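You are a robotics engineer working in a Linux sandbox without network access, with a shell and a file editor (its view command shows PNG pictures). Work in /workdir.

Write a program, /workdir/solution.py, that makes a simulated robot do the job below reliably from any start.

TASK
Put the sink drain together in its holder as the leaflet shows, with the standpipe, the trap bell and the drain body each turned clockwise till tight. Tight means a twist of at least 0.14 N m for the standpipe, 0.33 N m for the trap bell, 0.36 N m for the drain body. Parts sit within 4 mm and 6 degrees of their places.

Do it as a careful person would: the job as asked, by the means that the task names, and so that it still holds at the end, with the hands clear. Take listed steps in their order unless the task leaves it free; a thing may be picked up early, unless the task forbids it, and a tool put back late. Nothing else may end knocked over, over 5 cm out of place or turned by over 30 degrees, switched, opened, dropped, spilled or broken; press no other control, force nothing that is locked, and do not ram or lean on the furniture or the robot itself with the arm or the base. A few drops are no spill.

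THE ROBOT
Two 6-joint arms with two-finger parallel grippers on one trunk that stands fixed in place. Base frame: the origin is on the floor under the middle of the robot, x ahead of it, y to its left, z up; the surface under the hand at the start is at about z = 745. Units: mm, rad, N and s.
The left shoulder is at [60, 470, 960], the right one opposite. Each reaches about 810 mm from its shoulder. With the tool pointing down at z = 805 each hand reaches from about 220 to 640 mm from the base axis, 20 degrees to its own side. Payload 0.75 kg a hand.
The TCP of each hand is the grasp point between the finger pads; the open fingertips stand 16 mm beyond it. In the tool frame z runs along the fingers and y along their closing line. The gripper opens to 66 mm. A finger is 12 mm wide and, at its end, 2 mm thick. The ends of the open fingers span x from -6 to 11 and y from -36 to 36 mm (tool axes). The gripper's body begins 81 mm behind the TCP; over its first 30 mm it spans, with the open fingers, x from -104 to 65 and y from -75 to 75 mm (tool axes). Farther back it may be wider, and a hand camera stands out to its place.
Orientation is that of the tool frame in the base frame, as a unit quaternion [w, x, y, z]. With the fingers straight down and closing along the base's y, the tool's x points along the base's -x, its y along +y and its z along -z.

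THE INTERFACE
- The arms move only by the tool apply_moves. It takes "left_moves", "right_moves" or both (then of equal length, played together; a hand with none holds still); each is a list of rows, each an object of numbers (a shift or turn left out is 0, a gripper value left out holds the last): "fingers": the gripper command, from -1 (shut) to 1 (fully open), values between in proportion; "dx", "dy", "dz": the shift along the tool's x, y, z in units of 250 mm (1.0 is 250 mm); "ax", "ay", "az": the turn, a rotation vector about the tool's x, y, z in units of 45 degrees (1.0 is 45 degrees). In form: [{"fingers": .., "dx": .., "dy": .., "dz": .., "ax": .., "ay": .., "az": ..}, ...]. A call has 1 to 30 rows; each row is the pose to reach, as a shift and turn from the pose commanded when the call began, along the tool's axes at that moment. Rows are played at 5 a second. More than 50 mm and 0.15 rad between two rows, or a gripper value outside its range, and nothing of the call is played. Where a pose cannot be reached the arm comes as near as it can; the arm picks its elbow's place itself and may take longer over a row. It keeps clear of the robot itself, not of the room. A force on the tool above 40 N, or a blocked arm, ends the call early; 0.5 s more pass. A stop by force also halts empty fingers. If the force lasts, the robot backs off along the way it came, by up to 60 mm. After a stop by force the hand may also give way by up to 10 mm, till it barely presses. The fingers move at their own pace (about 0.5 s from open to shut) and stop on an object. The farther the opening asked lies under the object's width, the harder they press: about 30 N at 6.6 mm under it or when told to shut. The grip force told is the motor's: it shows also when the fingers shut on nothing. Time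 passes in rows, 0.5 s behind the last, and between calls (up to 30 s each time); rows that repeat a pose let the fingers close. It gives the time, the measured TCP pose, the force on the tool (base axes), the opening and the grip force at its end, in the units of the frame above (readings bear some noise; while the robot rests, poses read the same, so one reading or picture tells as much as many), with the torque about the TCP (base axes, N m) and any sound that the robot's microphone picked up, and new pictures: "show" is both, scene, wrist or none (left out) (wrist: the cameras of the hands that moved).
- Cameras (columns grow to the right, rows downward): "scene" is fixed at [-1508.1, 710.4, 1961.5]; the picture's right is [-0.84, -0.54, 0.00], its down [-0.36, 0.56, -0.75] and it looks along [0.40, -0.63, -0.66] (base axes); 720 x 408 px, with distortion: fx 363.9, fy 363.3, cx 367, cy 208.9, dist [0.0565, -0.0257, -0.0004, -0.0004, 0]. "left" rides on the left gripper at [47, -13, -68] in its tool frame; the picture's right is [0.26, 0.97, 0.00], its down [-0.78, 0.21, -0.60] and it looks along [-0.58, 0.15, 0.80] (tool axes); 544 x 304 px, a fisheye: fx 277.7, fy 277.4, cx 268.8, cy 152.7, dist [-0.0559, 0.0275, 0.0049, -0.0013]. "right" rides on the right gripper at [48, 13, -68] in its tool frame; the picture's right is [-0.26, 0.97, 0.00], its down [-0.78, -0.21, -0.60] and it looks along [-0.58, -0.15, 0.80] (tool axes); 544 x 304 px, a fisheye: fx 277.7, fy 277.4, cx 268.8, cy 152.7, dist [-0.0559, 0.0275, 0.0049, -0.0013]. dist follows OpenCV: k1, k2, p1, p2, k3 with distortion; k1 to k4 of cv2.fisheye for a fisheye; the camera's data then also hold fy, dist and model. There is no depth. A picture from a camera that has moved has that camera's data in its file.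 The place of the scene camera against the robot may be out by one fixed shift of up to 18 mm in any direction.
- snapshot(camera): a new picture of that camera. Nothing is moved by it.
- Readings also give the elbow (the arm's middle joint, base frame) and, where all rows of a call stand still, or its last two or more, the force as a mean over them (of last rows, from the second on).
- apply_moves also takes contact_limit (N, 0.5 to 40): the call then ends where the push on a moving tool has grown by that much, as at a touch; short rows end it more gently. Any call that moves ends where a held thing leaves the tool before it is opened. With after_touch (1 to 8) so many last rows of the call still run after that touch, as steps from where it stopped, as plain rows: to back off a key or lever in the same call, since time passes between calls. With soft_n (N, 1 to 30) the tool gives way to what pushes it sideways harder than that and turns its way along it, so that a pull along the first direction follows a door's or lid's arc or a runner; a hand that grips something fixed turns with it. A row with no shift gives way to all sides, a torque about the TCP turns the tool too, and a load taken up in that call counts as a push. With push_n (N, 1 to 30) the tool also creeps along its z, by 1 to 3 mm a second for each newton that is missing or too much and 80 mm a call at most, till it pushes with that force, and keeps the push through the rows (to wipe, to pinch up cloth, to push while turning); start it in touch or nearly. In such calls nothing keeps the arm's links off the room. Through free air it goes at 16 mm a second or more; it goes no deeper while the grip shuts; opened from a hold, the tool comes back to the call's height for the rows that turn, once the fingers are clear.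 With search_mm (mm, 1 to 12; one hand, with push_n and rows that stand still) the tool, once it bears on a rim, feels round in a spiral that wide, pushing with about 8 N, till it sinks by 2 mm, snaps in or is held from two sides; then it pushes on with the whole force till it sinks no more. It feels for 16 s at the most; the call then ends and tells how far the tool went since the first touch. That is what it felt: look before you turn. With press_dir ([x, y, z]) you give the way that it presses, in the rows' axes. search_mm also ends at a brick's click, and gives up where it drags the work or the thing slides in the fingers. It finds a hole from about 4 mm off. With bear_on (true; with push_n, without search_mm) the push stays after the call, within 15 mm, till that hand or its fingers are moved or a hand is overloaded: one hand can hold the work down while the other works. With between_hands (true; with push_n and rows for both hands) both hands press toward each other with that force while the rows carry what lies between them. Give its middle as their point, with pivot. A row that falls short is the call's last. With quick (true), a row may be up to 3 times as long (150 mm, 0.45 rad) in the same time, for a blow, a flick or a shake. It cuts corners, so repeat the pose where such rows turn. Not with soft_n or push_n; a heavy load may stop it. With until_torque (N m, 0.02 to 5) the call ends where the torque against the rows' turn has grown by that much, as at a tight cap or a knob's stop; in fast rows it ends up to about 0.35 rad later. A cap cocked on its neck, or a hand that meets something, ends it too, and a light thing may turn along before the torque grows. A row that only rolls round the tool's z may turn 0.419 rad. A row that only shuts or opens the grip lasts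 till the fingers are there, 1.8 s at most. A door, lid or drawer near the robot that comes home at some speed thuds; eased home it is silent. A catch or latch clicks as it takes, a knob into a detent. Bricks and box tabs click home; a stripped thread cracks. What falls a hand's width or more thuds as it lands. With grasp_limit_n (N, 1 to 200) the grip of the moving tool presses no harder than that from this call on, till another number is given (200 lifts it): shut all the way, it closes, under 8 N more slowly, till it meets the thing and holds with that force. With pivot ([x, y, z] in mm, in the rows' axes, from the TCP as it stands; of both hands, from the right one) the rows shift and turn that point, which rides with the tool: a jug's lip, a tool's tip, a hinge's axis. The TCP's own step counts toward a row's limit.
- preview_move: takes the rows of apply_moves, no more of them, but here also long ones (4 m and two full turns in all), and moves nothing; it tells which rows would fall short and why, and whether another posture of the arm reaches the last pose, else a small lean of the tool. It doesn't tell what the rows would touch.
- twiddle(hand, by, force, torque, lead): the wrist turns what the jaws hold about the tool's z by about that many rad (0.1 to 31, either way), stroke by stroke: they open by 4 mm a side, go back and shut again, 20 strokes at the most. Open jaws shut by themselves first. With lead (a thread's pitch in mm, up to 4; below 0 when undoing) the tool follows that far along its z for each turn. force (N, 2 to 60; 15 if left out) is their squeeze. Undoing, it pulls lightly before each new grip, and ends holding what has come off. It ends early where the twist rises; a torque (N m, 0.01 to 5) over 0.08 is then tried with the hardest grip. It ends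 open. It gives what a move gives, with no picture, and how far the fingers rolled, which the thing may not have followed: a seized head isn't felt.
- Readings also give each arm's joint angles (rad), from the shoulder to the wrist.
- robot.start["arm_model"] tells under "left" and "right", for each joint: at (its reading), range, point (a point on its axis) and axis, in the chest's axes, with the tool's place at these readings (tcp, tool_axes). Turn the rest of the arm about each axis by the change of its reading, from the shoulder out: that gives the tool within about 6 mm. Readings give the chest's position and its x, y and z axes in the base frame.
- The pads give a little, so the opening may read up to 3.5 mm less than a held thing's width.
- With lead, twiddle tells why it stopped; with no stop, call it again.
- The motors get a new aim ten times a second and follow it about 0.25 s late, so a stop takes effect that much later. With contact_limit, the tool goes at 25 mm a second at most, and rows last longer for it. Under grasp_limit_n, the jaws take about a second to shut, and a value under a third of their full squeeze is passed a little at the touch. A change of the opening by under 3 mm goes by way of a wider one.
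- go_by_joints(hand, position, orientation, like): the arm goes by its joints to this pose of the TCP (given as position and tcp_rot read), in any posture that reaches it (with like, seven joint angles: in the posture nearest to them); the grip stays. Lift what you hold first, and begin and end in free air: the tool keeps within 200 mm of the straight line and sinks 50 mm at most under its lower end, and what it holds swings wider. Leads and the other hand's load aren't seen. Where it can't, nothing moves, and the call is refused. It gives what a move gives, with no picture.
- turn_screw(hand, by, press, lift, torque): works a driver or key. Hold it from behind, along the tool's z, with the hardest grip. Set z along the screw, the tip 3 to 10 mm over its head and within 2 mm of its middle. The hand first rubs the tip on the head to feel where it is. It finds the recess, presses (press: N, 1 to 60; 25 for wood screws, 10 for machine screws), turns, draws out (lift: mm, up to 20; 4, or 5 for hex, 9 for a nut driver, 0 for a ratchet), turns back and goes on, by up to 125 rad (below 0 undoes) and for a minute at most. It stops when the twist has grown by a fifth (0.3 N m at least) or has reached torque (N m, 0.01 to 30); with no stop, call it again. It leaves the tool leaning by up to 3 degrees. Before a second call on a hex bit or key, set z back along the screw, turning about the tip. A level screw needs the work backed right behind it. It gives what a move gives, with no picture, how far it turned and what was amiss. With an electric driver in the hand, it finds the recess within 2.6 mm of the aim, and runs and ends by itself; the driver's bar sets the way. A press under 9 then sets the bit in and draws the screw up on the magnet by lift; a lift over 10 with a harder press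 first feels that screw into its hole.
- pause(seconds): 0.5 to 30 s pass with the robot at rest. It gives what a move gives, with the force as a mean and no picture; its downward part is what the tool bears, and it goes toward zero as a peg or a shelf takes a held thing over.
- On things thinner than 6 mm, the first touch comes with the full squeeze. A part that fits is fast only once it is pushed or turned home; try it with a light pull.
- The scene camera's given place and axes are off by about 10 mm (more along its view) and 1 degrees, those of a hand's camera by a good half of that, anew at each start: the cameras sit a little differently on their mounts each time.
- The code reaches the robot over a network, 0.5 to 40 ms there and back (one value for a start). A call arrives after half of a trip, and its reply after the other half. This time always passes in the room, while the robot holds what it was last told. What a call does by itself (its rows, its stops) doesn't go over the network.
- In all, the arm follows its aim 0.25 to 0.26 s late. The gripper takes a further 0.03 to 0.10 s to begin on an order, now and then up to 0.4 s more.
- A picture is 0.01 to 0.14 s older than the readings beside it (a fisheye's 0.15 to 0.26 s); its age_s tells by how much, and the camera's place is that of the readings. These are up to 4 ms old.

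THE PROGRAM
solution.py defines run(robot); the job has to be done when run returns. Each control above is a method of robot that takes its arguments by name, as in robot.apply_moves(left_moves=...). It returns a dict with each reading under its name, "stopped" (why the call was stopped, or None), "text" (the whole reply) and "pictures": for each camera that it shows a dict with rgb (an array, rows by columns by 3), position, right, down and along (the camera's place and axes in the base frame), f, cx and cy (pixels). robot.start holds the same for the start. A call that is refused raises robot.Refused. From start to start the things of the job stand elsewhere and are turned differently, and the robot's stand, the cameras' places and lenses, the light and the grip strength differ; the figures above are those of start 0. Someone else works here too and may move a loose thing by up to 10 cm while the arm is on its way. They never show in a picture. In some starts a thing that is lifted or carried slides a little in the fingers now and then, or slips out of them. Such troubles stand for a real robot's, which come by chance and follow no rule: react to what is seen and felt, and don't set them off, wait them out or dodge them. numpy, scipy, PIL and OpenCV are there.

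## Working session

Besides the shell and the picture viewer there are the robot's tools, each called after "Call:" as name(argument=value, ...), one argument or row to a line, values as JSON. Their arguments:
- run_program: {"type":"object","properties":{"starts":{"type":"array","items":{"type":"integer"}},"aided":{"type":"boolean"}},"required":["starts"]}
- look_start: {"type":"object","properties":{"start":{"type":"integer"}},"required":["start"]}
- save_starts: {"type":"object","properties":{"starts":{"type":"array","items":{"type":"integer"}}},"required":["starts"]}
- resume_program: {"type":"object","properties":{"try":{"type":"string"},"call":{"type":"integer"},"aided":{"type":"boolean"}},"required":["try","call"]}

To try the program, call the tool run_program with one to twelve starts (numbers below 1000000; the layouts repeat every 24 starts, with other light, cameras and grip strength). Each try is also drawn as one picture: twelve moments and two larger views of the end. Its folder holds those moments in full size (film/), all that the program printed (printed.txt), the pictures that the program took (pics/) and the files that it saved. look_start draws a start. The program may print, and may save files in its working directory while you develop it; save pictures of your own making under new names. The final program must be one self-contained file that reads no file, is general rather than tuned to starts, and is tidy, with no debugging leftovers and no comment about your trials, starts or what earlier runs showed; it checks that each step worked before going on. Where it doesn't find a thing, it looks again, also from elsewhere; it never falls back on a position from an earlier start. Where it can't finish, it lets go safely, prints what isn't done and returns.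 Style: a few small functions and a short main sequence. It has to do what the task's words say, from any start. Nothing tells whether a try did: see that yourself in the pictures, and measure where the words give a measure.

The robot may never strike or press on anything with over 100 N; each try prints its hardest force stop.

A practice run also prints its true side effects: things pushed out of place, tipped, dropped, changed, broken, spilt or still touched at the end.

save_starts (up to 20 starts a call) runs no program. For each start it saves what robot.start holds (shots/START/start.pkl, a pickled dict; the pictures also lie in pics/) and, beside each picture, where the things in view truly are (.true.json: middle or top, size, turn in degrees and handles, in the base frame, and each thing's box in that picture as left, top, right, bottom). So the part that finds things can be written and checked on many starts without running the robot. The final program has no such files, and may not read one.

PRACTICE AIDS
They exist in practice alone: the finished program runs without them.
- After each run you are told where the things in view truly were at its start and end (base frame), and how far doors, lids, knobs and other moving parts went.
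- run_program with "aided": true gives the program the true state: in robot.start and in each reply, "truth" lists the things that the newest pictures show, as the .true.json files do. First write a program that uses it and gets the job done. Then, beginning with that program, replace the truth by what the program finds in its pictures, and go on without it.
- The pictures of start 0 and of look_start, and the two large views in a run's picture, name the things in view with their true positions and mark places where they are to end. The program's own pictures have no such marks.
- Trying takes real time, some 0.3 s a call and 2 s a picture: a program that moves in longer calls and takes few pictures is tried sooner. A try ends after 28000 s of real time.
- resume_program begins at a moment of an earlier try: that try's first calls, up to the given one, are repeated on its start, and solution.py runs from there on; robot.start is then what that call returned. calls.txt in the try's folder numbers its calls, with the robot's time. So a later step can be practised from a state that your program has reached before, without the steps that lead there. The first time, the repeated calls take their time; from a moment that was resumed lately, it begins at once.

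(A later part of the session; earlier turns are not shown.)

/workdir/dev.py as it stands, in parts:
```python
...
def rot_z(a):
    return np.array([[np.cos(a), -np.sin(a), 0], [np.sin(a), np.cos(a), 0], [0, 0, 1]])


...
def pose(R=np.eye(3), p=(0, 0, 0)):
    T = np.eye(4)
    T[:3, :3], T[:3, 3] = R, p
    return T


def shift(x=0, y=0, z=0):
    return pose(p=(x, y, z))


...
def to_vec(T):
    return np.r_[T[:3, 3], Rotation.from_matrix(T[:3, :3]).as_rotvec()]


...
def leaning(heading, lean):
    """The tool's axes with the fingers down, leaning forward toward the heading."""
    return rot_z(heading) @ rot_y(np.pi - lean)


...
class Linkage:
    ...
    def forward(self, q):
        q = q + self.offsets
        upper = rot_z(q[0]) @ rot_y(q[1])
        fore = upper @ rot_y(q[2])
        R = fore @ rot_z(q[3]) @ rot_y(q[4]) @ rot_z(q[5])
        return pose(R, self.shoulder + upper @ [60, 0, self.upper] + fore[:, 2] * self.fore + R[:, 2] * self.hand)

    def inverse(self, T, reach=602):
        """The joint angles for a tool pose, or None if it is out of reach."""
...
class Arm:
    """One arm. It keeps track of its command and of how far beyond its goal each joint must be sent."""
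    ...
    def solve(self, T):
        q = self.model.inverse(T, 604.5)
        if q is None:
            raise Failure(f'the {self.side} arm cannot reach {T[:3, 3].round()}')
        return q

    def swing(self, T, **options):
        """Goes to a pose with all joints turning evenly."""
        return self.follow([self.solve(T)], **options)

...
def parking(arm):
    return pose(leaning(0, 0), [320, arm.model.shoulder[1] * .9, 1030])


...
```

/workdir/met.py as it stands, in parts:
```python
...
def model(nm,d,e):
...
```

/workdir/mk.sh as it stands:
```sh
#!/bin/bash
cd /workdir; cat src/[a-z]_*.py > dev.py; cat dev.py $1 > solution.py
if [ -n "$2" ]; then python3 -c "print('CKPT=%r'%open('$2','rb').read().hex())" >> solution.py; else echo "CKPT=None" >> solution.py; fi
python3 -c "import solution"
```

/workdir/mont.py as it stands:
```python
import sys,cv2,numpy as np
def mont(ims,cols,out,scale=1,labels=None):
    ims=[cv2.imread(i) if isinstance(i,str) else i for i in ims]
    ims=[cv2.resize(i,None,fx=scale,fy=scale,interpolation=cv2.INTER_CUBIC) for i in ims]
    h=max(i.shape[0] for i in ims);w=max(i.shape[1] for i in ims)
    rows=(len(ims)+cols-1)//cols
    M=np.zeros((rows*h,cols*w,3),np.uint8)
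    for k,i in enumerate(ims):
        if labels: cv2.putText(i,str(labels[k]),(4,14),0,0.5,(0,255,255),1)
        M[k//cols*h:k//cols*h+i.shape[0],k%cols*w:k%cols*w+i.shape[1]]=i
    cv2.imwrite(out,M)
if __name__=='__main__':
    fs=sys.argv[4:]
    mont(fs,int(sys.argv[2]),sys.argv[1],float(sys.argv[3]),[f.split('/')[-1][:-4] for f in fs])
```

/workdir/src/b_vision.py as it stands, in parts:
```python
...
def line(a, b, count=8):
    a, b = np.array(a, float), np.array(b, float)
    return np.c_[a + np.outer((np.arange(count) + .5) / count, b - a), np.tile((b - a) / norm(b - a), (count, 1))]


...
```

Call:
run_program(
  starts=[0,1],
  aided=true,
)

```text
start 0: the program ran to its end; ended at 1049 s after 525 calls; force stops 0; side effects: none; picture: runs/028_start0/film.png
truly, at the start (base frame, mm): trap cup middle [439.0, 241.0, 778.0], turned -63.0 degrees; gasket middle [332.0, -247.0, 759.0], turned -71.0 degrees; strainer basket middle [485.0, -254.0, 763.0], turned -119.0 degrees; splash guard middle [289.0, -50.0, 758.0], turned 99.0 degrees; standpipe middle [438.0, -141.0, 767.0], turned 175.0 degrees; trap bell middle [295.0, 65.0, 774.0], turned -94.0 degrees; drain body middle [647.0, -311.0, 792.0], turned -16.0 degrees; gasket rest middle [332.0, -247.0, 751.0], turned -71.0 degrees; leaflet middle [716.0, 66.0, 878.0], turned -85.0 degrees; valve plate middle [361.0, -515.0, 750.0], turned -90.0 degrees; dark post middle [525.0, -555.0, 824.0], turned -90.0 degrees; pale post middle [585.0, -555.0, 827.0], turned -90.0 degrees
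truly, at the end (base frame, mm): trap cup middle [441.0, -24.0, 790.0], turned -92.0 degrees; gasket middle [332.0, -247.0, 759.0], turned -71.0 degrees; strainer basket middle [485.0, -254.0, 763.0], turned -119.0 degrees; splash guard middle [289.0, -50.0, 758.0], turned 99.0 degrees; trap bell middle [441.0, -10.0, 826.0], turned -143.0 degrees; drain body middle [647.0, -311.0, 792.0], turned -16.0 degrees; gasket rest middle [332.0, -247.0, 751.0], turned -71.0 degrees; valve plate middle [361.0, -515.0, 750.0], turned -90.0 degrees; dark post middle [525.0, -555.0, 824.0], turned -90.0 degrees; wide ring plate middle [349.0, -665.0, 750.0], turned 90.0 degrees
FAILED 525 Failure('the gasket does not get into its place')

start 1: the program ran to its end; ended at 877 s after 455 calls; force stops 0; side effects: none; picture: runs/028_start1/film.png
truly, at the start (base frame, mm): trap cup middle [590.0, 181.0, 778.0], turned -82.0 degrees; gasket middle [394.0, -253.0, 759.0], turned -80.0 degrees; strainer basket middle [643.0, -405.0, 763.0], turned -104.0 degrees; splash guard middle [409.0, 118.0, 758.0], turned -13.0 degrees; standpipe middle [399.0, -100.0, 767.0], turned 61.0 degrees; trap bell middle [397.0, 243.0, 774.0], turned 8.0 degrees; drain body middle [605.0, -234.0, 792.0], turned 113.0 degrees; gasket rest middle [394.0, -253.0, 751.0], turned -80.0 degrees; valve plate middle [461.0, -565.0, 750.0], turned -90.0 degrees
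truly, at the end (base frame, mm): trap cup middle [540.0, -73.0, 790.0], turned -91.0 degrees; gasket middle [541.0, -59.0, 809.0], turned -62.0 degrees; strainer basket middle [643.0, -405.0, 763.0], turned -104.0 degrees; splash guard middle [409.0, 118.0, 758.0], turned -13.0 degrees; trap bell middle [540.0, -59.0, 826.0], turned -145.0 degrees; drain body middle [605.0, -234.0, 792.0], turned 113.0 degrees; gasket rest middle [393.0, -252.0, 751.0], turned -80.0 degrees; leaflet middle [857.0, 12.0, 878.0], turned -95.0 degrees
FAILED 455 Refused('it found no way there; nothing moved')
```

```bash
cd /workdir; grep -v -e '^holder' -e '  search' -e anchor runs/028_start0/log.txt | cut -c1-230 | head -130
```

```text
calib [439.4  -11.69 745.  ] -89.96 0.34
  survey drain body [ 206.45 -300.7     0.  ] tilt 0.00  ERR [-0.8  0.2  0. ] yaw 0.0 truetilt 0 #62
  survey trap cup [ -7.35 264.09   0.  ] tilt 0.00  ERR [0.2 0.6 0. ] yaw 1.0 truetilt 0 #62
  survey trap bell [-144.69   75.49    0.  ] tilt 0.00  ERR [0.4 0.6 0. ] yaw -0.0 truetilt 0 #62
  survey standpipe [  -2.36 -131.4     0.  ] tilt 0.00  ERR [-0.5 -0.4  0. ] yaw 0.0 truetilt 0 #62
  survey strainer basket [  43.79 -244.22    0.  ] tilt 0.00  ERR [-1.4 -0.3  0. ] yaw -1.0 truetilt 0 #62
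  survey splash guard [-151.3   -39.89    0.  ] tilt 0.00  ERR [-0.3  0.2  0. ] yaw 0.0 truetilt 0 #62
  survey gasket [-106.29 -244.24    0.  ] tilt 0.00  ERR [  1.6  -7.2 -12. ] yaw -0.0 truetilt 0 #62
CHECKPOINT 0_install 62
STEP 0 install trap cup cpu 17.82
PLAN trap cup left True 72.91 [439.4  -11.69 757.  ] [155.   -27.97]
  near trap cup [ -7.01 263.26  -1.21] tilt 0.17 (0.96 89) 0.93 89 ERR [ 0.5 -0.2 -1.2] yaw 4.7 truetilt 0 #64
  near trap cup [ -7.14 263.28  -1.23] tilt 0.27 (0.91 137) 0.83 47 ERR [ 0.4 -0.2 -1.2] yaw 4.0 truetilt 0 #67
  at [ 0.47 -0.4   0.31 -0.01  0.08  0.13]
  shut 2.60 30.00 [ 0.93 -0.58  0.11  0.1   0.27  0.14]
  held trap cup [ 1.66  0.09 42.63] tilt 1.40 (0.76 210) 2.60 [-1.2   0.29 -5.79 -0.03  1.27 -3.  ] ERR [-0.3  1.1  1.6] yaw 0.8 truetilt 1 #80
  held trap cup [ 0.6  -1.06 38.35] tilt 0.43 (0.75 207) 2.60 [ 0.12 -0.19  0.07 -0.22 -0.24 -0.  ] ERR [ 0.4 -0.1  0.4] yaw 0.8 truetilt 1 #89
  mouth [-0.39  0.63  0.52  0.16  0.07 -0.18]
  pressed [-0.12  0.8  -0.25] (2.70 -2.40 5.40)
  inspect trap cup [-0.76  0.43 11.6 ] tilt 0.55 (0.86 279) ERR [-0.8 -0.6 -0.4] yaw -0.0 truetilt 0 #106
  seated? trap cup [-0.43 -0.76 -0.4 ] 0.55 False
CHECKPOINT 1_install 106
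STEP 1 install standpipe cpu 20.47
PLAN standpipe right True 72.92 [438.64 -11.26 793.  ] [155.     0.04]
  near standpipe [  -2.11 -131.55   -0.07] tilt 0.06 (1.00 71) 1.00 71 ERR [-0.2 -0.5 -0.1] yaw 0.0 truetilt 0 #112
  near standpipe [  -2.3  -131.52   -0.  ] tilt 0.14 (0.87 131) 0.77 60 ERR [-0.4 -0.5 -0. ] yaw 0.0 truetilt 0 #115
  at [-0.07  0.4  -0.   -0.02 -0.13  0.11]
  shut 31.90 29.70 [ 0.5  -0.13  0.12 -0.1   0.04  0.22]
  held standpipe [-0.08  2.63 88.01] tilt 0.39 (0.81 77) 31.90 [ 0.35  0.53 -0.14 -0.2  -0.27  0.  ] ERR [-0.1 -0.4  0. ] yaw 0.0 truetilt 0 #132
  held standpipe [ 0.51  0.13 58.36] tilt 0.42 (0.80 76) 31.90 [-0.1  -0.1   0.14  0.06 -0.1   0.  ] ERR [-0.5  0.1 -0.6] yaw 0.0 truetilt 0 #141
  mouth [ 0.13  0.62 -0.02  0.19 -0.01  0.18]
  pressed [ 1.01  0.48 -0.2 ] (2.40 1.30 12.30)
  base trap cup [ 0.03  0.08 11.87] tilt 0.53 (0.84 253) ERR [-0.2 -0.9 -0.1] yaw 1.0 truetilt 0 #153
  inspect standpipe [ 0.39  0.52 48.19] tilt 0.12 (0.80 126) ERR [ 0.4 -0.5  0.2] yaw 0.0 truetilt 0 #153
  seated? standpipe [-0.44  0.36  0.19] 0.12 False
CHECKPOINT 2_tighten 153
STEP 2 tighten standpipe cpu 21.92
SWEEP standpipe right 0 [ 15.  60. 120.]
  grab 31.60 [-2.99 -0.91 -2.43  0.31 -0.4  -0.25] -0.00
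  turn [120.   119.89] [-1.35 -0.77  0.78] False 30.80 -0.01 ((pipe 59.00 1 794.00) ( cup -91.00 1 758.00))
  grab 32.10 [-0.3   0.33 -0.13 -0.01 -0.01  0.07] -0.01
  turn [120.   119.84] [ 0.4  -0.37 -0.86] False 32.10 -0.03 ((pipe -60.00 0 792.00) ( cup -91.00 0 757.00))
  grab 31.50 [ 0.96  1.36  0.9  -0.37  0.24  0.3 ] -0.03
  turn [120.   119.43] [-0.33 -0.91 -1.22] False 31.50 -0.03 ((pipe 180.00 0 791.00) ( cup -91.00 0 757.00))
  grab 31.00 [-0.17  0.25 -0.52  0.14 -0.04 -0.02] 0.01
  turn [120.   119.68] [-0.7  -1.73 -0.59] False 30.60 0.03 ((pipe 60.00 0 791.00) ( cup -91.00 0 757.00))
  grab 31.80 [-0.14 -0.13 -0.02 -0.02 -0.02  0.13] -0.02
  turn [120.   120.11] [ 0.27 -1.28 -0.76] False 31.80 -0.04 ((pipe -60.00 0 790.00) ( cup -91.00 0 757.00))
  grab 31.40 [ 0.42 -0.14  0.4   0.01  0.11 -0.05] -0.02
  turn [120.   119.98] [ 1.   -1.25 -0.79] False 31.40 -0.07 ((pipe 180.00 0 789.00) ( cup -91.00 0 757.00))
  grab 30.80 [ 0.09 -0.37  0.15 -0.06  0.14  0.03] 0.05
  turn [120.   119.42] [ 1.6  -0.38 -1.12] False 30.80 -0.12 ((pipe 61.00 1 789.00) ( cup -92.00 1 756.00))
  grab 32.20 [ 0.57  0.21 -0.02  0.01  0.17 -0.17] -0.01
  turn [120.   119.98] [-0.34 -1.14 -0.54] False 32.20 -0.03 ((pipe -59.00 0 788.00) ( cup -90.00 0 757.00))
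  grab 31.70 [-0.18  0.14 -0.09  0.03  0.09  0.13] 0.01
  turn [120.   118.88] [ 0.34 -1.25 -0.73] False 31.70 -0.28 ((pipe -178.00 0 787.00) ( cup -91.00 0 757.00))
  grab 30.40 [ 0.19  0.55 -0.28 -0.17  0.09  0.1 ] 0.02
cut short right stopped in row 4 (right hand): the torque grew by the amount asked; the commanded pose is now the measured one ()
  turn [25.    8.73] [-0.15 -0.37  0.65] True 30.40 -0.02 ((pipe 174.00 0 788.00) ( cup -91.00 0 757.00))
  grab 31.70 [ 0.06  0.65 -0.11 -0.22  0.04 -0.41] 0.06
cut short right stopped in row 3 (right hand): the torque grew by the amount asked; the commanded pose is now the measured one ()
  turn [25.    7.72] [-0.08  0.4  -0.9 ] True 30.70 -0.04 ((pipe 175.00 0 787.00) ( cup -91.00 0 757.00))
  base trap cup [-0.27 -1.07 11.83] tilt 0.30 (0.89 253) ERR [-0.5 -0.1 -0.2] yaw 1.0 truetilt 0 #292
  inspect standpipe [ 0.11 -1.1  42.34] tilt 0.59 (0.87 113) ERR [ 0.1 -0.1  0.3] yaw 0.0 truetilt 0 #292
  seated? standpipe [0.02 0.38 0.34] 0.59 False
CHECKPOINT 3_install 292
STEP 3 install trap bell cpu 23.73
PLAN trap bell left True 71.06 [439.13 -12.76 799.  ] [155.    44.32]
  near trap bell [-144.97   75.87    0.32] tilt 0.08 (0.78 87) 0.78 87 ERR [0.1 1.  0.3] yaw 1.5 truetilt 0 #296
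  near trap bell [-145.03   76.12    0.35] tilt 0.11 (0.72 145) 0.81 58 ERR [0.  1.2 0.3] yaw -0.0 truetilt 0 #300
  at [-0.11  1.29  0.33 -0.4   0.02 -0.04]
  shut 57.00 29.90 [-0.25  1.2   0.31 -0.39 -0.02 -0.07]
  held trap bell [ 1.01 -3.48 97.69] tilt 1.13 (0.72 104) 57.00 [-0.09  0.19 -0.34 -0.17 -1.32  3.76] ERR [-1.   0.5 -0.3] yaw 4.2 truetilt 0 #318
  held trap bell [-1.09  0.15 64.77] tilt 0.85 (0.66 91) 57.00 [ 0.1   0.03  0.03 -0.3  -0.42 -1.5 ] ERR [-1.1  0.2 -0.2] yaw 2.8 truetilt 1 #327
  mouth [ 0.07 -0.65 -0.15 -0.21  0.03 -0.1 ]
  pressed [-0.17 -0.42 -0.88] (2.30 -1.20 6.90)
  base trap cup [-0.55 -1.31 11.73] tilt 0.52 (0.86 206) ERR [-0.8 -0.3 -0.3] yaw 1.0 truetilt 0 #338
  inspect trap bell [ 0.13  0.08 53.21] tilt 1.21 (0.72 137) ERR [ 0.1  1.1 -0.8] yaw -3.7 truetilt 0 #338
  seated? trap bell [-1.39  0.68 -0.79] 1.21 False
CHECKPOINT 4_tighten 338
STEP 4 tighten trap bell cpu 25.92
SWEEP trap bell right 0 [ 10.  55. 110.]
  grab 56.20 [-0.27 -0.68 -1.85  0.19 -0.26 -0.  ] 0.03
  turn [90.   88.75] [ 1.66  0.53 -4.18] False 56.20 -0.41 ((bell -142.00 0 797.00) ( cup -92.00 0 757.00))
  base trap cup [ 0.41 -0.23 11.64] tilt 0.66 (0.87 208) ERR [-1.1 -0.2 -0.4] yaw 2.0 truetilt 0 #355
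  inspect trap bell [ 1.32  0.6  51.64] tilt 0.41 (0.68 132) ERR [ 0.3  0.6 -0.4] yaw 2.3 truetilt 0 #355
  grab 4.90 [ 1.61 -0.13 -0.72  0.03  0.51 -0.02] 0.06
  turn [4.   2.96] [ 0.25 -0.   -0.17] False 4.90 -0.26 ((bell -142.00 0 797.00) ( cup -92.00 0 757.00))
  turn [4.   3.43] [ 0.26 -0.03 -0.07] False 4.90 -0.31 ((bell -144.00 0 797.00) ( cup -92.00 0 757.00))
  turn [4.   3.31] [ 0.42 -0.2  -0.07] False 5.90 -0.47 ((bell -144.00 0 797.00) ( cup -92.00 0 757.00))
  turn [4.   4.17] [-0.07 -0.17 -0.14] False 6.80 -0.53 ((bell -144.00 0 797.00) ( cup -92.00 0 757.00))
  turn [4.   3.76] [0.22 0.27 0.2 ] False 7.90 -0.55 ((bell -144.00 0 797.00) ( cup -92.00 0 757.00))
  base trap cup [ 0.29 -0.18 11.73] tilt 0.69 (0.86 209) ERR [-1.2 -0.2 -0.3] yaw 2.0 truetilt 0 #386
  inspect trap bell [ 0.85  0.75 51.48] tilt 0.83 (0.80 135) ERR [-0.2  0.7 -0.5] yaw -0.5 truetilt 0 #386
  seated? trap bell [-0.93  0.56 -0.52] 0.83 False
CHECKPOINT 5_install 386
STEP 5 install gasket cpu 27.48
PLAN gasket right True 71.54 [439.69 -11.87 807.  ] [155.    41.04]
  near gasket [-106.04 -245.63    1.56] tilt 0.01 (0.40 56) 0.37 54 ERR [  1.8  -8.6 -10.4] yaw -0.0 truetilt 0 #390
  survey drain body [ 206.5  -300.35    0.  ] tilt 0.00  ERR [-0.7  0.5  0. ] yaw 0.0 truetilt 0 #407
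  survey strainer basket [  43.77 -243.81    0.  ] tilt 0.00  ERR [-1.4  0.2  0. ] yaw -0.0 truetilt 0 #407
  survey splash guard [-151.13  -39.56    0.  ] tilt 0.00  ERR [-0.2  0.5  0. ] yaw 0.0 truetilt 0 #407
  survey gasket [-106.22 -244.28    0.  ] tilt 0.00  ERR [  1.6  -7.2 -12. ] yaw -0.0 truetilt 0 #407
PLAN gasket right True 71.54 [439.69 -11.87 807.  ] [155.    41.04]
  near gasket [-105.89 -244.95    1.19] tilt 0.01 (0.35 54) 0.35 54 ERR [  1.9  -7.9 -10.8] yaw -0.0 truetilt 0 #409
  survey drain body [ 206.68 -300.7     0.  ] tilt 0.00  ERR [-0.5  0.2  0. ] yaw 0.0 truetilt 0 #426
  survey strainer basket [  43.89 -244.07    0.  ] tilt 0.00  ERR [-1.3 -0.1  0. ] yaw -0.0 truetilt 0 #426
  survey splash guard [-151.02  -39.67    0.  ] tilt 0.00  ERR [-0.   0.4  0. ] yaw 0.0 truetilt 0 #426
  survey gasket [-106.16 -244.43    0.  ] tilt 0.00  ERR [  1.7  -7.4 -12. ] yaw -0.0 truetilt 0 #426
PLAN gasket right True 71.54 [439.69 -11.87 807.  ] [155.    41.04]
  near gasket [-105.99 -245.4     1.66] tilt 0.02 (0.39 54) 0.42 54 ERR [  1.8  -8.3 -10.3] yaw -0.0 truetilt 0 #428
  survey drain body [ 207.06 -300.57    0.  ] tilt 0.00  ERR [-0.1  0.3  0. ] yaw 0.0 truetilt 0 #445
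  survey strainer basket [  44.17 -244.02    0.  ] tilt 0.00  ERR [-1.  -0.1  0. ] yaw -0.0 truetilt 0 #445
  survey splash guard [-151.19  -39.44    0.  ] tilt 0.00  ERR [-0.2  0.7  0. ] yaw 0.0 truetilt 0 #445
  survey gasket [-106.25 -243.73    0.  ] tilt 0.00  ERR [  1.6  -6.7 -12. ] yaw 1.0 truetilt 0 #445
PLAN gasket right True 71.60 [439.69 -11.87 807.  ] [155.    40.04]
  near gasket [-106.03 -245.08    1.52] tilt 0.03 (0.40 53) 0.41 52 ERR [  1.8  -8.  -10.5] yaw 1.0 truetilt 0 #447
  survey drain body [ 206.83 -300.62    0.  ] tilt 0.00  ERR [-0.4  0.2  0. ] yaw 0.0 truetilt 0 #464
  survey strainer basket [  44.02 -244.1     0.  ] tilt 0.00  ERR [-1.2 -0.1  0. ] yaw -0.0 truetilt 0 #464
  survey splash guard [-151.08  -39.7     0.  ] tilt 0.00  ERR [-0.1  0.4  0. ] yaw 0.0 truetilt 0 #464
  survey gasket [-106.04 -244.41    0.  ] tilt 0.00  ERR [  1.8  -7.3 -12. ] yaw -0.0 truetilt 0 #464
PLAN gasket right True 71.54 [439.69 -11.87 807.  ] [155.    41.04]
  near gasket [-106.09 -245.04    1.21] tilt 0.02 (0.38 52) 0.38 52 ERR [  1.7  -8.  -10.8] yaw -0.0 truetilt 0 #466
  survey drain body [ 206.91 -300.99    0.  ] tilt 0.00  ERR [-0.3 -0.1  0. ] yaw 0.0 truetilt 0 #483
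  survey strainer basket [  44.09 -244.27    0.  ] tilt 0.00  ERR [-1.1 -0.3  0. ] yaw -0.0 truetilt 0 #483
  survey splash guard [-151.13  -39.67    0.  ] tilt 0.00  ERR [-0.2  0.4  0. ] yaw 0.0 truetilt 0 #483
  survey gasket [-106.05 -244.04    0.  ] tilt 0.00  ERR [  1.8  -7.  -12. ] yaw -0.0 truetilt 0 #483
PLAN gasket right True 71.54 [439.69 -11.87 807.  ] [155.    41.04]
  near gasket [-106.5  -245.31    2.28] tilt 0.03 (0.39 53) 0.39 53 ERR [ 1.3 -8.2 -9.7] yaw -0.0 truetilt 0 #485
  survey drain body [ 206.69 -300.66    0.  ] tilt 0.00  ERR [-0.5  0.2  0. ] yaw 0.0 truetilt 0 #502
```

```bash
cd /workdir; grep -e 'search gasket' runs/028_start0/log.txt | head -3; grep -v -e '^holder' -e '  search' -e anchor -e survey -e grab runs/028_start1/log.txt | cut -c1-200 | sed 's/((.*(pipe/((pipe/' | head -120; grep anchor runs/028_start1/log.txt | cut -c1-100 | head -14
```

```text
  search gasket 0.55 0.60 420 [ 333.11 -255.92  745.72] 111.00
  search gasket 0.55 0.66 430 [ 333.18 -255.97  745.73] 111.00
  search gasket 0.55 0.66 423 [ 333.24 -256.12  745.63] 111.00
calib [545.26 -59.39 745.  ] -90.22 0.42
CHECKPOINT 0_install 60
STEP 0 install trap cup cpu 20.27
PLAN trap cup left True 63.01 [545.26 -59.39 757.  ] [135.   -12.21]
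  near trap cup [ 48.02 254.89  -0.39] tilt 0.10 (0.93 85) 0.94 83 ERR [-1.   0.2 -0.4] yaw 6.5 truetilt 0 #62
  near trap cup [ 47.97 254.95  -0.37] tilt 0.19 (0.95 125) 0.95 42 ERR [-1.   0.3 -0.4] yaw 4.2 truetilt 0 #66
  at [-0.68  0.19  0.02  0.04 -0.12  0.11]
  shut 4.20 32.70 [-0.64  0.42 -0.12  0.02 -0.19  0.43]
  held trap cup [ 0.48  0.55 45.28] tilt 1.06 (0.72 181) 4.20 [ 0.62 -0.76  0.66 -0.62 -1.01 -2.25] ERR [-0.5 -0.4  0.3] yaw 1.6 truetilt 1 #78
  held trap cup [-0.1   0.88 40.24] tilt 0.32 (0.81 181) 4.20 [ 0.71 -0.14  0.13 -0.23 -0.38 -0.  ] ERR [-0.3 -0.1  0.2] yaw 1.0 truetilt 0 #87
  mouth [ 0.44 -0.03  0.1   0.2  -0.08 -0.2 ]
  pressed [ 0.84 -0.14  0.05] (2.30 -3.70 4.40)
  inspect trap cup [ 0.41 -0.59 11.88] tilt 0.37 (0.91 286) ERR [-0.8 -0.6 -0.1] yaw 0.3 truetilt 0 #101
  seated? trap cup [ 0.59  0.41 -0.12] 0.37 False
CHECKPOINT 1_install 101
STEP 1 install standpipe cpu 22.80
PLAN standpipe right True 73.36 [545.67 -59.98 793.  ] [155.   -10.22]
  near standpipe [-141.27  -41.38    0.07] tilt 0.05 (0.88 71) 0.88 71 ERR [-0.1 -1.9  0.1] yaw 0.0 truetilt 0 #107
  near standpipe [-141.16  -41.21   -0.32] tilt 0.12 (0.83 137) 0.82 65 ERR [-0.  -1.7 -0.3] yaw 0.0 truetilt 0 #110
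  at [-0.61 -0.37  0.15  0.01  0.25 -0.16]
  shut 31.40 33.30 [-1.7  -0.05 -0.15 -0.06  0.05 -0.25]
  held standpipe [-0.48  2.91 84.66] tilt 0.19 (0.77 70) 31.40 [-0.81  0.06 -0.63  0.15 -0.23 -0.  ] ERR [-1.5 -0.1 -0.3] yaw 0.0 truetilt 0 #125
  held standpipe [ 1.49  1.03 61.23] tilt 0.24 (0.86 70) 31.40 [ 0.02  0.03 -0.02  0.03  0.01 -0.  ] ERR [-0.5  0.  -0.8] yaw 0.0 truetilt 0 #134
  mouth [-0.92 -1.15 -2.18 -0.22  0.19  0.07]
  pressed [0.26 0.97 0.31] (1.00 1.30 6.00)
  base trap cup [ 0.14  0.03 11.8 ] tilt 0.49 (0.87 260) ERR [-1.1  0.  -0.2] yaw 0.3 truetilt 0 #148
  inspect standpipe [ 0.44  0.08 48.15] tilt 0.20 (0.77 126) ERR [-0.6  0.1  0.2] yaw 0.0 truetilt 0 #148
  seated? standpipe [-0.05  0.3   0.15] 0.20 False
CHECKPOINT 2_tighten 148
STEP 2 tighten standpipe cpu 24.22
SWEEP standpipe right 0 [ 35.  55. 110.]
  turn [110.   109.69] [-0.47 -1.08 -0.62] False 31.20 -0.10 ((pipe -60.00 1 793.00) ( cup -91.00 1 756.00))
  turn [110.   110.17] [ 0.92 -0.79 -1.82] False 31.30 -0.08 ((pipe -170.00 1 792.00) ( cup -92.00 1 756.00))
  turn [110.   110.29] [ 1.48  0.41 -2.7 ] False 31.90 -0.08 ((pipe 82.00 2 792.00) ( cup -91.00 2 755.00))
  turn [110.   110.13] [ 1.15 -0.72 -0.72] False 31.80 -0.14 ((pipe -28.00 1 791.00) ( cup -92.00 1 756.00))
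  turn [110.   110.48] [ 2.88 -0.93  2.87] False 31.60 -0.13 ((pipe -136.00 5 792.00) ( cup -91.00 5 755.00))
  turn [110.   110.23] [-0.97 -0.88 -0.45] False 31.70 -0.02 ((pipe 116.00 1 790.00) ( cup -90.00 1 756.00))
  turn [110.  108.8] [-0.87 -1.62 -2.  ] False 31.80 -0.21 ((pipe 7.00 0 789.00) ( cup -90.00 0 757.00))
  turn [110.   110.11] [ 0.41 -0.73 -0.08] False 31.70 -0.12 ((pipe -102.00 1 789.00) ( cup -92.00 1 756.00))
  turn [110.   109.99] [ 0.12 -0.56 -0.14] False 31.80 -0.10 ((pipe 151.00 1 788.00) ( cup -92.00 1 756.00))
  turn [100.1   98.76] [ 0.22 -1.61 -0.41] False 31.80 -0.23 ((pipe 54.00 1 787.00) ( cup -92.00 1 757.00))
cut short right stopped in row 3 (right hand): the torque grew by the amount asked; the commanded pose is now the measured one ()
  turn [25.    8.13] [-0.52  0.54  0.47] True 30.30 0.01 ((pipe 49.00 0 788.00) ( cup -91.00 0 757.00))
cut short right stopped in row 3 (right hand): the torque grew by the amount asked; the commanded pose is now the measured one ()
  turn [25.    9.09] [ 0.37 -0.45  0.24] True 30.70 -0.05 ((pipe 49.00 0 788.00) ( cup -91.00 0 757.00))
  base trap cup [ 0.06  0.44 11.72] tilt 0.56 (0.93 257) ERR [-1.2 -0.6 -0.3] yaw 0.2 truetilt 0 #317
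  inspect standpipe [ 0.55  0.48 42.16] tilt 0.21 (0.98 112) ERR [-0.5 -0.5  0.2] yaw 0.0 truetilt 0 #317
  seated? standpipe [-0.05  0.48  0.16] 0.21 False
CHECKPOINT 3_install 317
STEP 3 install trap bell cpu 26.17
PLAN trap bell left True 60.66 [545.33 -58.95 799.  ] [135.   -60.69]
  near trap bell [-144.28  302.57    0.57] tilt 0.02 (0.74 87) 0.72 87 ERR [-2.4 -1.   0.6] yaw 3.2 truetilt 0 #321
  near trap bell [-142.8   303.27   -0.97] tilt 0.24 (0.68 133) 0.70 46 ERR [-0.9 -0.3 -1. ] yaw 3.2 truetilt 0 #325
  at [-0.38  0.53 -0.38 -0.11 -0.1  -0.11]
  shut 56.80 32.80 [-0.13  0.36 -0.28 -0.07  0.04 -0.11]
  held trap bell [ 0.93  2.95 99.19] tilt 0.45 (0.81 96) 56.80 [-1.81  0.83  0.53  0.37  0.49  0.  ] ERR [-0.1  1.  -0.8] yaw 3.5 truetilt 0 #340
  held trap bell [-0.39  1.42 64.9 ] tilt 0.45 (0.67 83) 56.80 [-0.2  -0.12  0.17  0.06 -0.08  0.  ] ERR [-0.4  1.4 -0.1] yaw 4.3 truetilt 0 #349
  mouth [-1.55  1.4  -2.87  0.18  0.42 -0.42]
  pressed [ 0.61  0.75 -0.19] (-6.90 7.10 5.40)
  base trap cup [ 0.1  -0.32 11.89] tilt 0.70 (0.91 211) ERR [-0.9 -0.3 -0.1] yaw -0.8 truetilt 0 #363
  inspect trap bell [ 0.54  1.2  53.96] tilt 0.95 (0.81 138) ERR [-0.5  1.2 -0. ] yaw 0.8 truetilt 0 #363
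  seated? trap bell [-1.52  0.43 -0.04] 0.95 False
CHECKPOINT 4_tighten 363
STEP 4 tighten trap bell cpu 28.05
SWEEP trap bell right 0 [ 35.  55. 110.]
  turn [90.   89.54] [ 2.15 -0.85 -1.26] False 57.00 -0.37 ((bell -144.00 1 797.00) ( cup -92.00 1 757.00))
cut short right None (right hand out of reach, approached as far as the arm can: row 3 (row 3: the arm would meet the other arm; short by 12.0 mm and 0.0 rad))
  base trap cup [-0.37  0.57 11.82] tilt 0.53 (0.89 211) ERR [-0.6 -0.4 -0.2] yaw 0.3 truetilt 0 #385
  inspect trap bell [-0.09  1.69 51.64] tilt 0.68 (0.87 127) ERR [-0.1  0.7 -0.4] yaw -0.2 truetilt 0 #385
  turn [4.   2.63] [ 1.84 -0.43  0.37] False 4.80 -0.33 ((bell -144.00 0 797.00) ( cup -92.00 0 757.00))
  turn [4.   3.35] [0.31 0.3  0.03] False 5.40 -0.49 ((bell -146.00 0 797.00) ( cup -92.00 0 757.00))
  turn [4. 4.] [ 0.05  0.33 -0.19] False 6.10 -0.51 ((bell -146.00 1 797.00) ( cup -92.00 1 757.00))
  turn [4.   3.67] [0.43 0.28 0.08] False 7.30 -0.53 ((bell -146.00 1 797.00) ( cup -92.00 1 757.00))
  turn [4.  3.7] [0.14 0.61 0.64] False 8.30 -0.61 ((bell -146.00 1 797.00) ( cup -92.00 1 757.00))
cut short right None (right hand out of reach, approached as far as the arm can: row 1 (row 1: the arm can't take that pose from this posture; short by 0.0 mm and 0.07 rad))
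  base trap cup [-0.2   0.04 11.84] tilt 0.57 (0.89 211) ERR [-0.4  0.  -0.2] yaw 0.3 truetilt 0 #414
  inspect trap bell [ 0.23  0.67 51.43] tilt 0.69 (0.79 131) ERR [ 0.2  0.7 -0.6] yaw 0.3 truetilt 0 #414
  seated? trap bell [-0.63  0.43 -0.57] 0.69 False
CHECKPOINT 5_install 414
STEP 5 install gasket cpu 29.59
PLAN gasket right True 72.68 [545.06 -59.34 807.  ] [155.    19.78]
  near gasket [-145.48 -194.08   13.14] tilt 0.03 (0.89 57) 0.88 57 ERR [ 1.2 -1.6  1.1] yaw 0.2 truetilt 0 #418
  near gasket [-145.92 -194.05   12.69] tilt 0.16 (0.86 127) 0.99 70 ERR [ 0.8 -1.6  0.7] yaw 0.2 truetilt 0 #421
  at [-0.25  0.51  0.15 -0.03  0.03  0.27]
  shut 5.40 33.00 [-0.61  0.64  0.2  -0.02 -0.03  0.24]
  held gasket [ -5.13   2.01 121.1 ] tilt 0.55 (0.75 108) 5.40 [ 1.14  1.86  0.08 -0.44 -0.22  0.  ] ERR [-2.1  1.   0.1] yaw 2.3 truetilt 1 #434
  held gasket [-0.55 -0.77 80.17] tilt 0.24 (0.81 90) 5.40 [-0.22  0.   -0.27 -0.01 -0.16  0.  ] ERR [-1.6  0.2  0.2] yaw 2.2 truetilt 0 #443
  mouth [ 1.4   0.18  2.7  -0.15 -0.23 -0.19]
cut short right None (right hand out of reach, approached as far as the arm can: row 3 (row 3: the arm would meet the other arm; short by 15.0 mm and 0.0 rad))
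Traceback (most recent call last):
  File "solution.py", line 1245, in run
    f(arms, p)
    ~^^^^^^^^^
  File "solution.py", line 1045, in install
    elif not inspect(arms, part, way.goal):
             ~~~~~~~^^^^^^^^^^^^^^^^^^^^^^
  File "solution.py", line 901, in inspect
    travel(arm, viewpoint(arm, expected[:3, 3] + [0, 0, 20], 230, lean=rad(25), floor=expected[2, 3] + 90), 66)
    ~~~~~~^^^^^^^^^^^^^^^^^^^^^^^^^^^^^^^^^^^^^^^^^^^^^^^^^^^^^^^^^^^^^^^^^^^^^^^^^^^^^^^^^^^^^^^^^^^^^^^^^^^^^
  File "solution.py", line 829, in travel
    arm.reset()
    ~~~~~~~~~^^
  File "solution.py", line 157, in reset
    self.read(self.robot.go_by_joints(
              ~~~~~~~~~~~~~~~~~~~~~~~^
  File "solution.py", line 1176, in g
    o = f(**kw)
Refused: it found no way there; nothing moved

  anchor right 0.77 137 [-0.05 -0.11 -0.49  0.04 -0.03  0.06]
  anchor right 0.79 135 [ 0.03 -0.02 -0.49  0.04 -0.03  0.08]
  anchor left 0.93 112 [ 0.13  0.33 -0.31  0.04 -0.02  0.02]
  anchor right 0.81 117 [-0.06  0.18 -0.42  0.07 -0.01  0.03]
  anchor left 0.91 112 [ 0.17 -0.11 -0.23  0.05 -0.02  0.01]
  anchor left 0.92 111 [ 0.1  -0.02 -0.14  0.02 -0.   -0.  ]
  anchor left 0.89 110 [-0.21  0.45 -0.31  0.03 -0.03  0.05]
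  anchor right 0.76 108 [-0.2  -0.15 -0.55  0.05 -0.03  0.  ]
  anchor left 0.88 115 [-0.24 -0.01 -0.43  0.   -0.01  0.04]
  anchor right 0.79 113 [-0.17 -0.11 -0.37  0.05 -0.   -0.02]
  anchor right 0.84 128 [-0.1  -0.14 -0.47  0.04 -0.05  0.03]
  anchor right 0.79 126 [ 0.13 -0.29 -0.44  0.05 -0.03  0.01]
  anchor left 0.82 104 [-0.09  0.07 -0.42 -0.01 -0.03  0.05]
  anchor right 0.76 110 [-0.13 -0.33 -0.55  0.05 -0.02 -0.01]
```

```bash
cd /workdir; ls -l --time-style=full-iso runs/028_start0 | awk '{print $7,$9}' | sort | sed -n '2p;20p;40p;$p'; ls -l --time-style=full-iso runs/028_start0/pics | awk '{print $7,$9}' | sort | sed -n '2p;60p;120p;$p'; ls runs/028_start1/*.jpg | wc -l; python3 mont.py v/a.png 3 0.55 runs/028_start1/d00[1-9]*.jpg runs/028_start1/d01[0-2]*.jpg
```

```text
00:00:00.000000000 calls.txt
22:23:22.419686407 d014_held_l.jpg
22:33:33.647630768 ck_5_install_386.pkl
22:40:13.243600332 film
00:00:00.000000000 000_left.json
00:00:00.000000000 078_right.json
00:00:00.000000000 340_left.json
00:00:00.000000000 578_right.png
36
```

View /workdir/v/a.png

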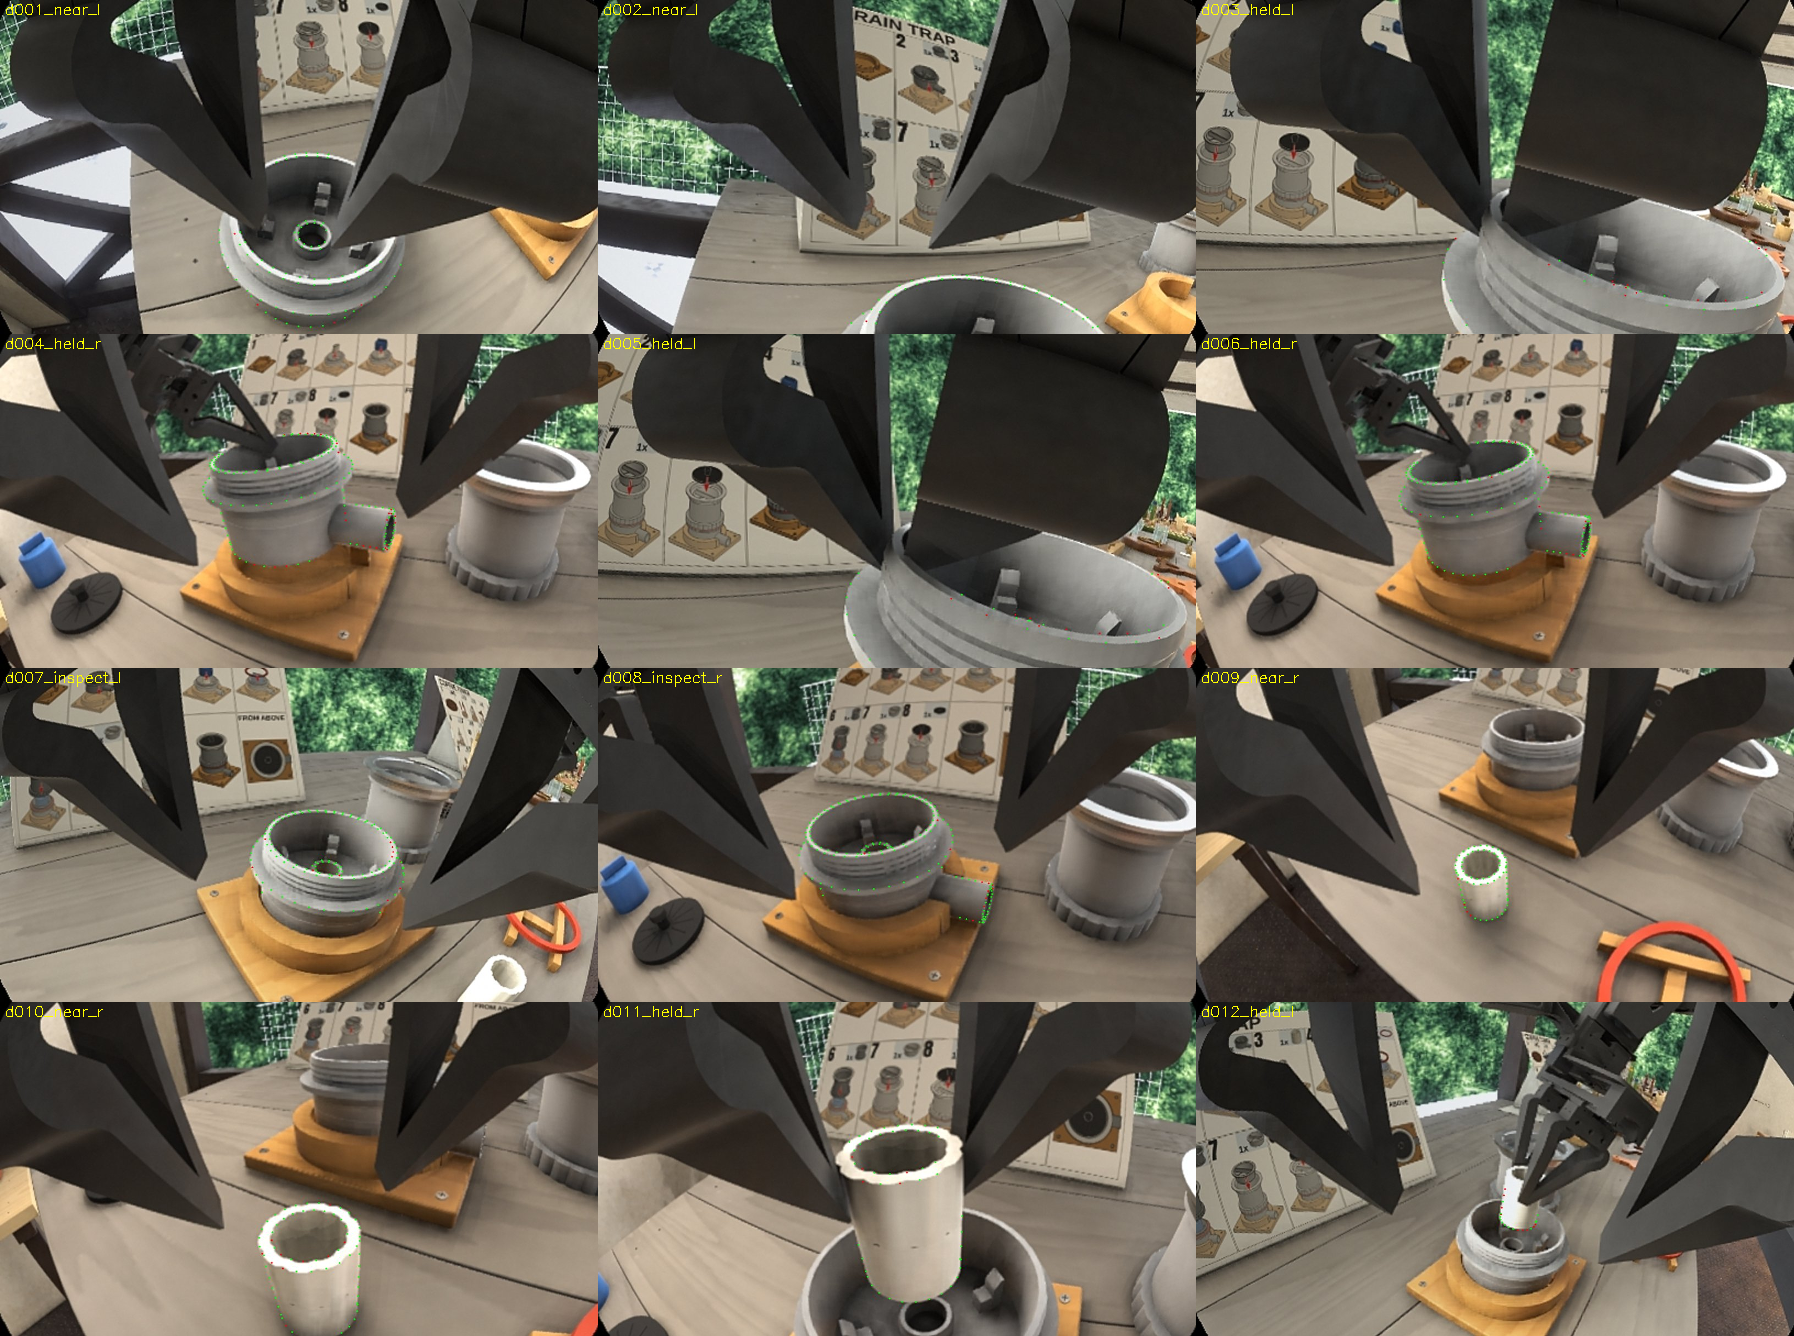

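```bash
cd /workdir; cat > m.py <<'E'
def run(robot):
    L, R = arms = [Arm(robot, 'left'), Arm(robot, 'right')]
    rng = np.random.default_rng(0); out = []
    for a in arms: a.swing(parking(a), width=66)
    def rows(arm, Ts):
        back = inv(arm.nominal.forward(arm.command))
        return [dict(zip(('dx', 'dy', 'dz', 'ax', 'ay', 'az'), (to_vec(back @ T) / ([250] * 3 + [np.pi / 4] * 3)).tolist())) for T in Ts]
    for h, lean in ((-45, 25), (-100, 25), (0, 35), (-45, 45)):
        c = np.array([450, 0, 900])
        L.swing(pose(leaning(rad(h), rad(lean)), c))
        for k in range(14):
            Rr = leaning(rad(rng.uniform(0, 100)), rad(rng.uniform(10, 45))); dz = rng.uniform(-20, 120); d = rot_z(rad(rng.uniform(20, 100)))[:, 0]
            Ts = [pose(Rr, c + [0, 0, dz] - d * s) for s in np.linspace(300, 10, 30)]
            try: r = robot.preview_move(right_moves=rows(R, Ts))
            except Exception as e: print(e); continue
            out.append((L.nominal.forward(L.command), L.tool, Ts, r['text']))
    print(out[0][3][:900])
    S = []
    L.swing(parking(L))
    for k in range(14):
        T = pose(leaning(rad(rng.uniform(10, 80)), rad(rng.uniform(25, 45))), [rng.uniform(440, 520), rng.uniform(-60, -10), rng.uniform(880, 900)])
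        if R.model.inverse(shift(z=30) @ T) is None: continue
        R.swing(shift(z=30) @ T); R.line(T, 5); seq = []
        for _ in range(7):
            seq.append(((R.tool - T)[:3, 3], (R.q - R.solve(T)) * 1e3, R.lead.copy() * 1e3, R.way.copy())); R.swing(T)
        S.append(seq)
    pickle.dump((out, S), open('out.pkl', 'wb'))
E
./mk.sh m.py
```

```text
(no output)
```

Call:
run_program(
  starts=[1],
)

```text
start 1: the program ran to its end; ended at 230 s after 191 calls; force stops 0; side effects: none; picture: runs/029_start1/film.png
truly, at the start (base frame, mm): trap cup middle [590.0, 181.0, 778.0], turned -82.0 degrees; gasket middle [394.0, -253.0, 759.0], turned -80.0 degrees; strainer basket middle [643.0, -405.0, 763.0], turned -104.0 degrees; splash guard middle [409.0, 118.0, 758.0], turned -13.0 degrees; standpipe middle [399.0, -100.0, 767.0], turned 61.0 degrees; trap bell middle [397.0, 243.0, 774.0], turned 8.0 degrees; drain body middle [605.0, -234.0, 792.0], turned 113.0 degrees; gasket rest middle [394.0, -253.0, 751.0], turned -80.0 degrees; valve plate middle [461.0, -565.0, 750.0], turned -90.0 degrees
truly, at the end (base frame, mm): trap cup middle [590.0, 181.0, 778.0], turned -82.0 degrees; gasket middle [394.0, -253.0, 759.0], turned -80.0 degrees; strainer basket middle [643.0, -405.0, 763.0], turned -104.0 degrees; splash guard middle [409.0, 118.0, 758.0], turned -13.0 degrees; standpipe middle [399.0, -100.0, 767.0], turned 61.0 degrees; trap bell middle [397.0, 243.0, 774.0], turned 8.0 degrees; drain body middle [605.0, -234.0, 792.0], turned 113.0 degrees; gasket rest middle [394.0, -253.0, 751.0], turned -80.0 degrees; leaflet middle [857.0, 12.0, 878.0], turned -95.0 degrees
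right hand would fall short: row 21, 22, 23, 24, 25, 26, 27, 28, 29, 30 (row 21: the arm would meet the other arm; short by 12.0 mm and 0.0 rad; no clear posture reaches the last pose from here; it does with the tool turned by [0.244, 0.07, 0.07] rad about the base axes)
```

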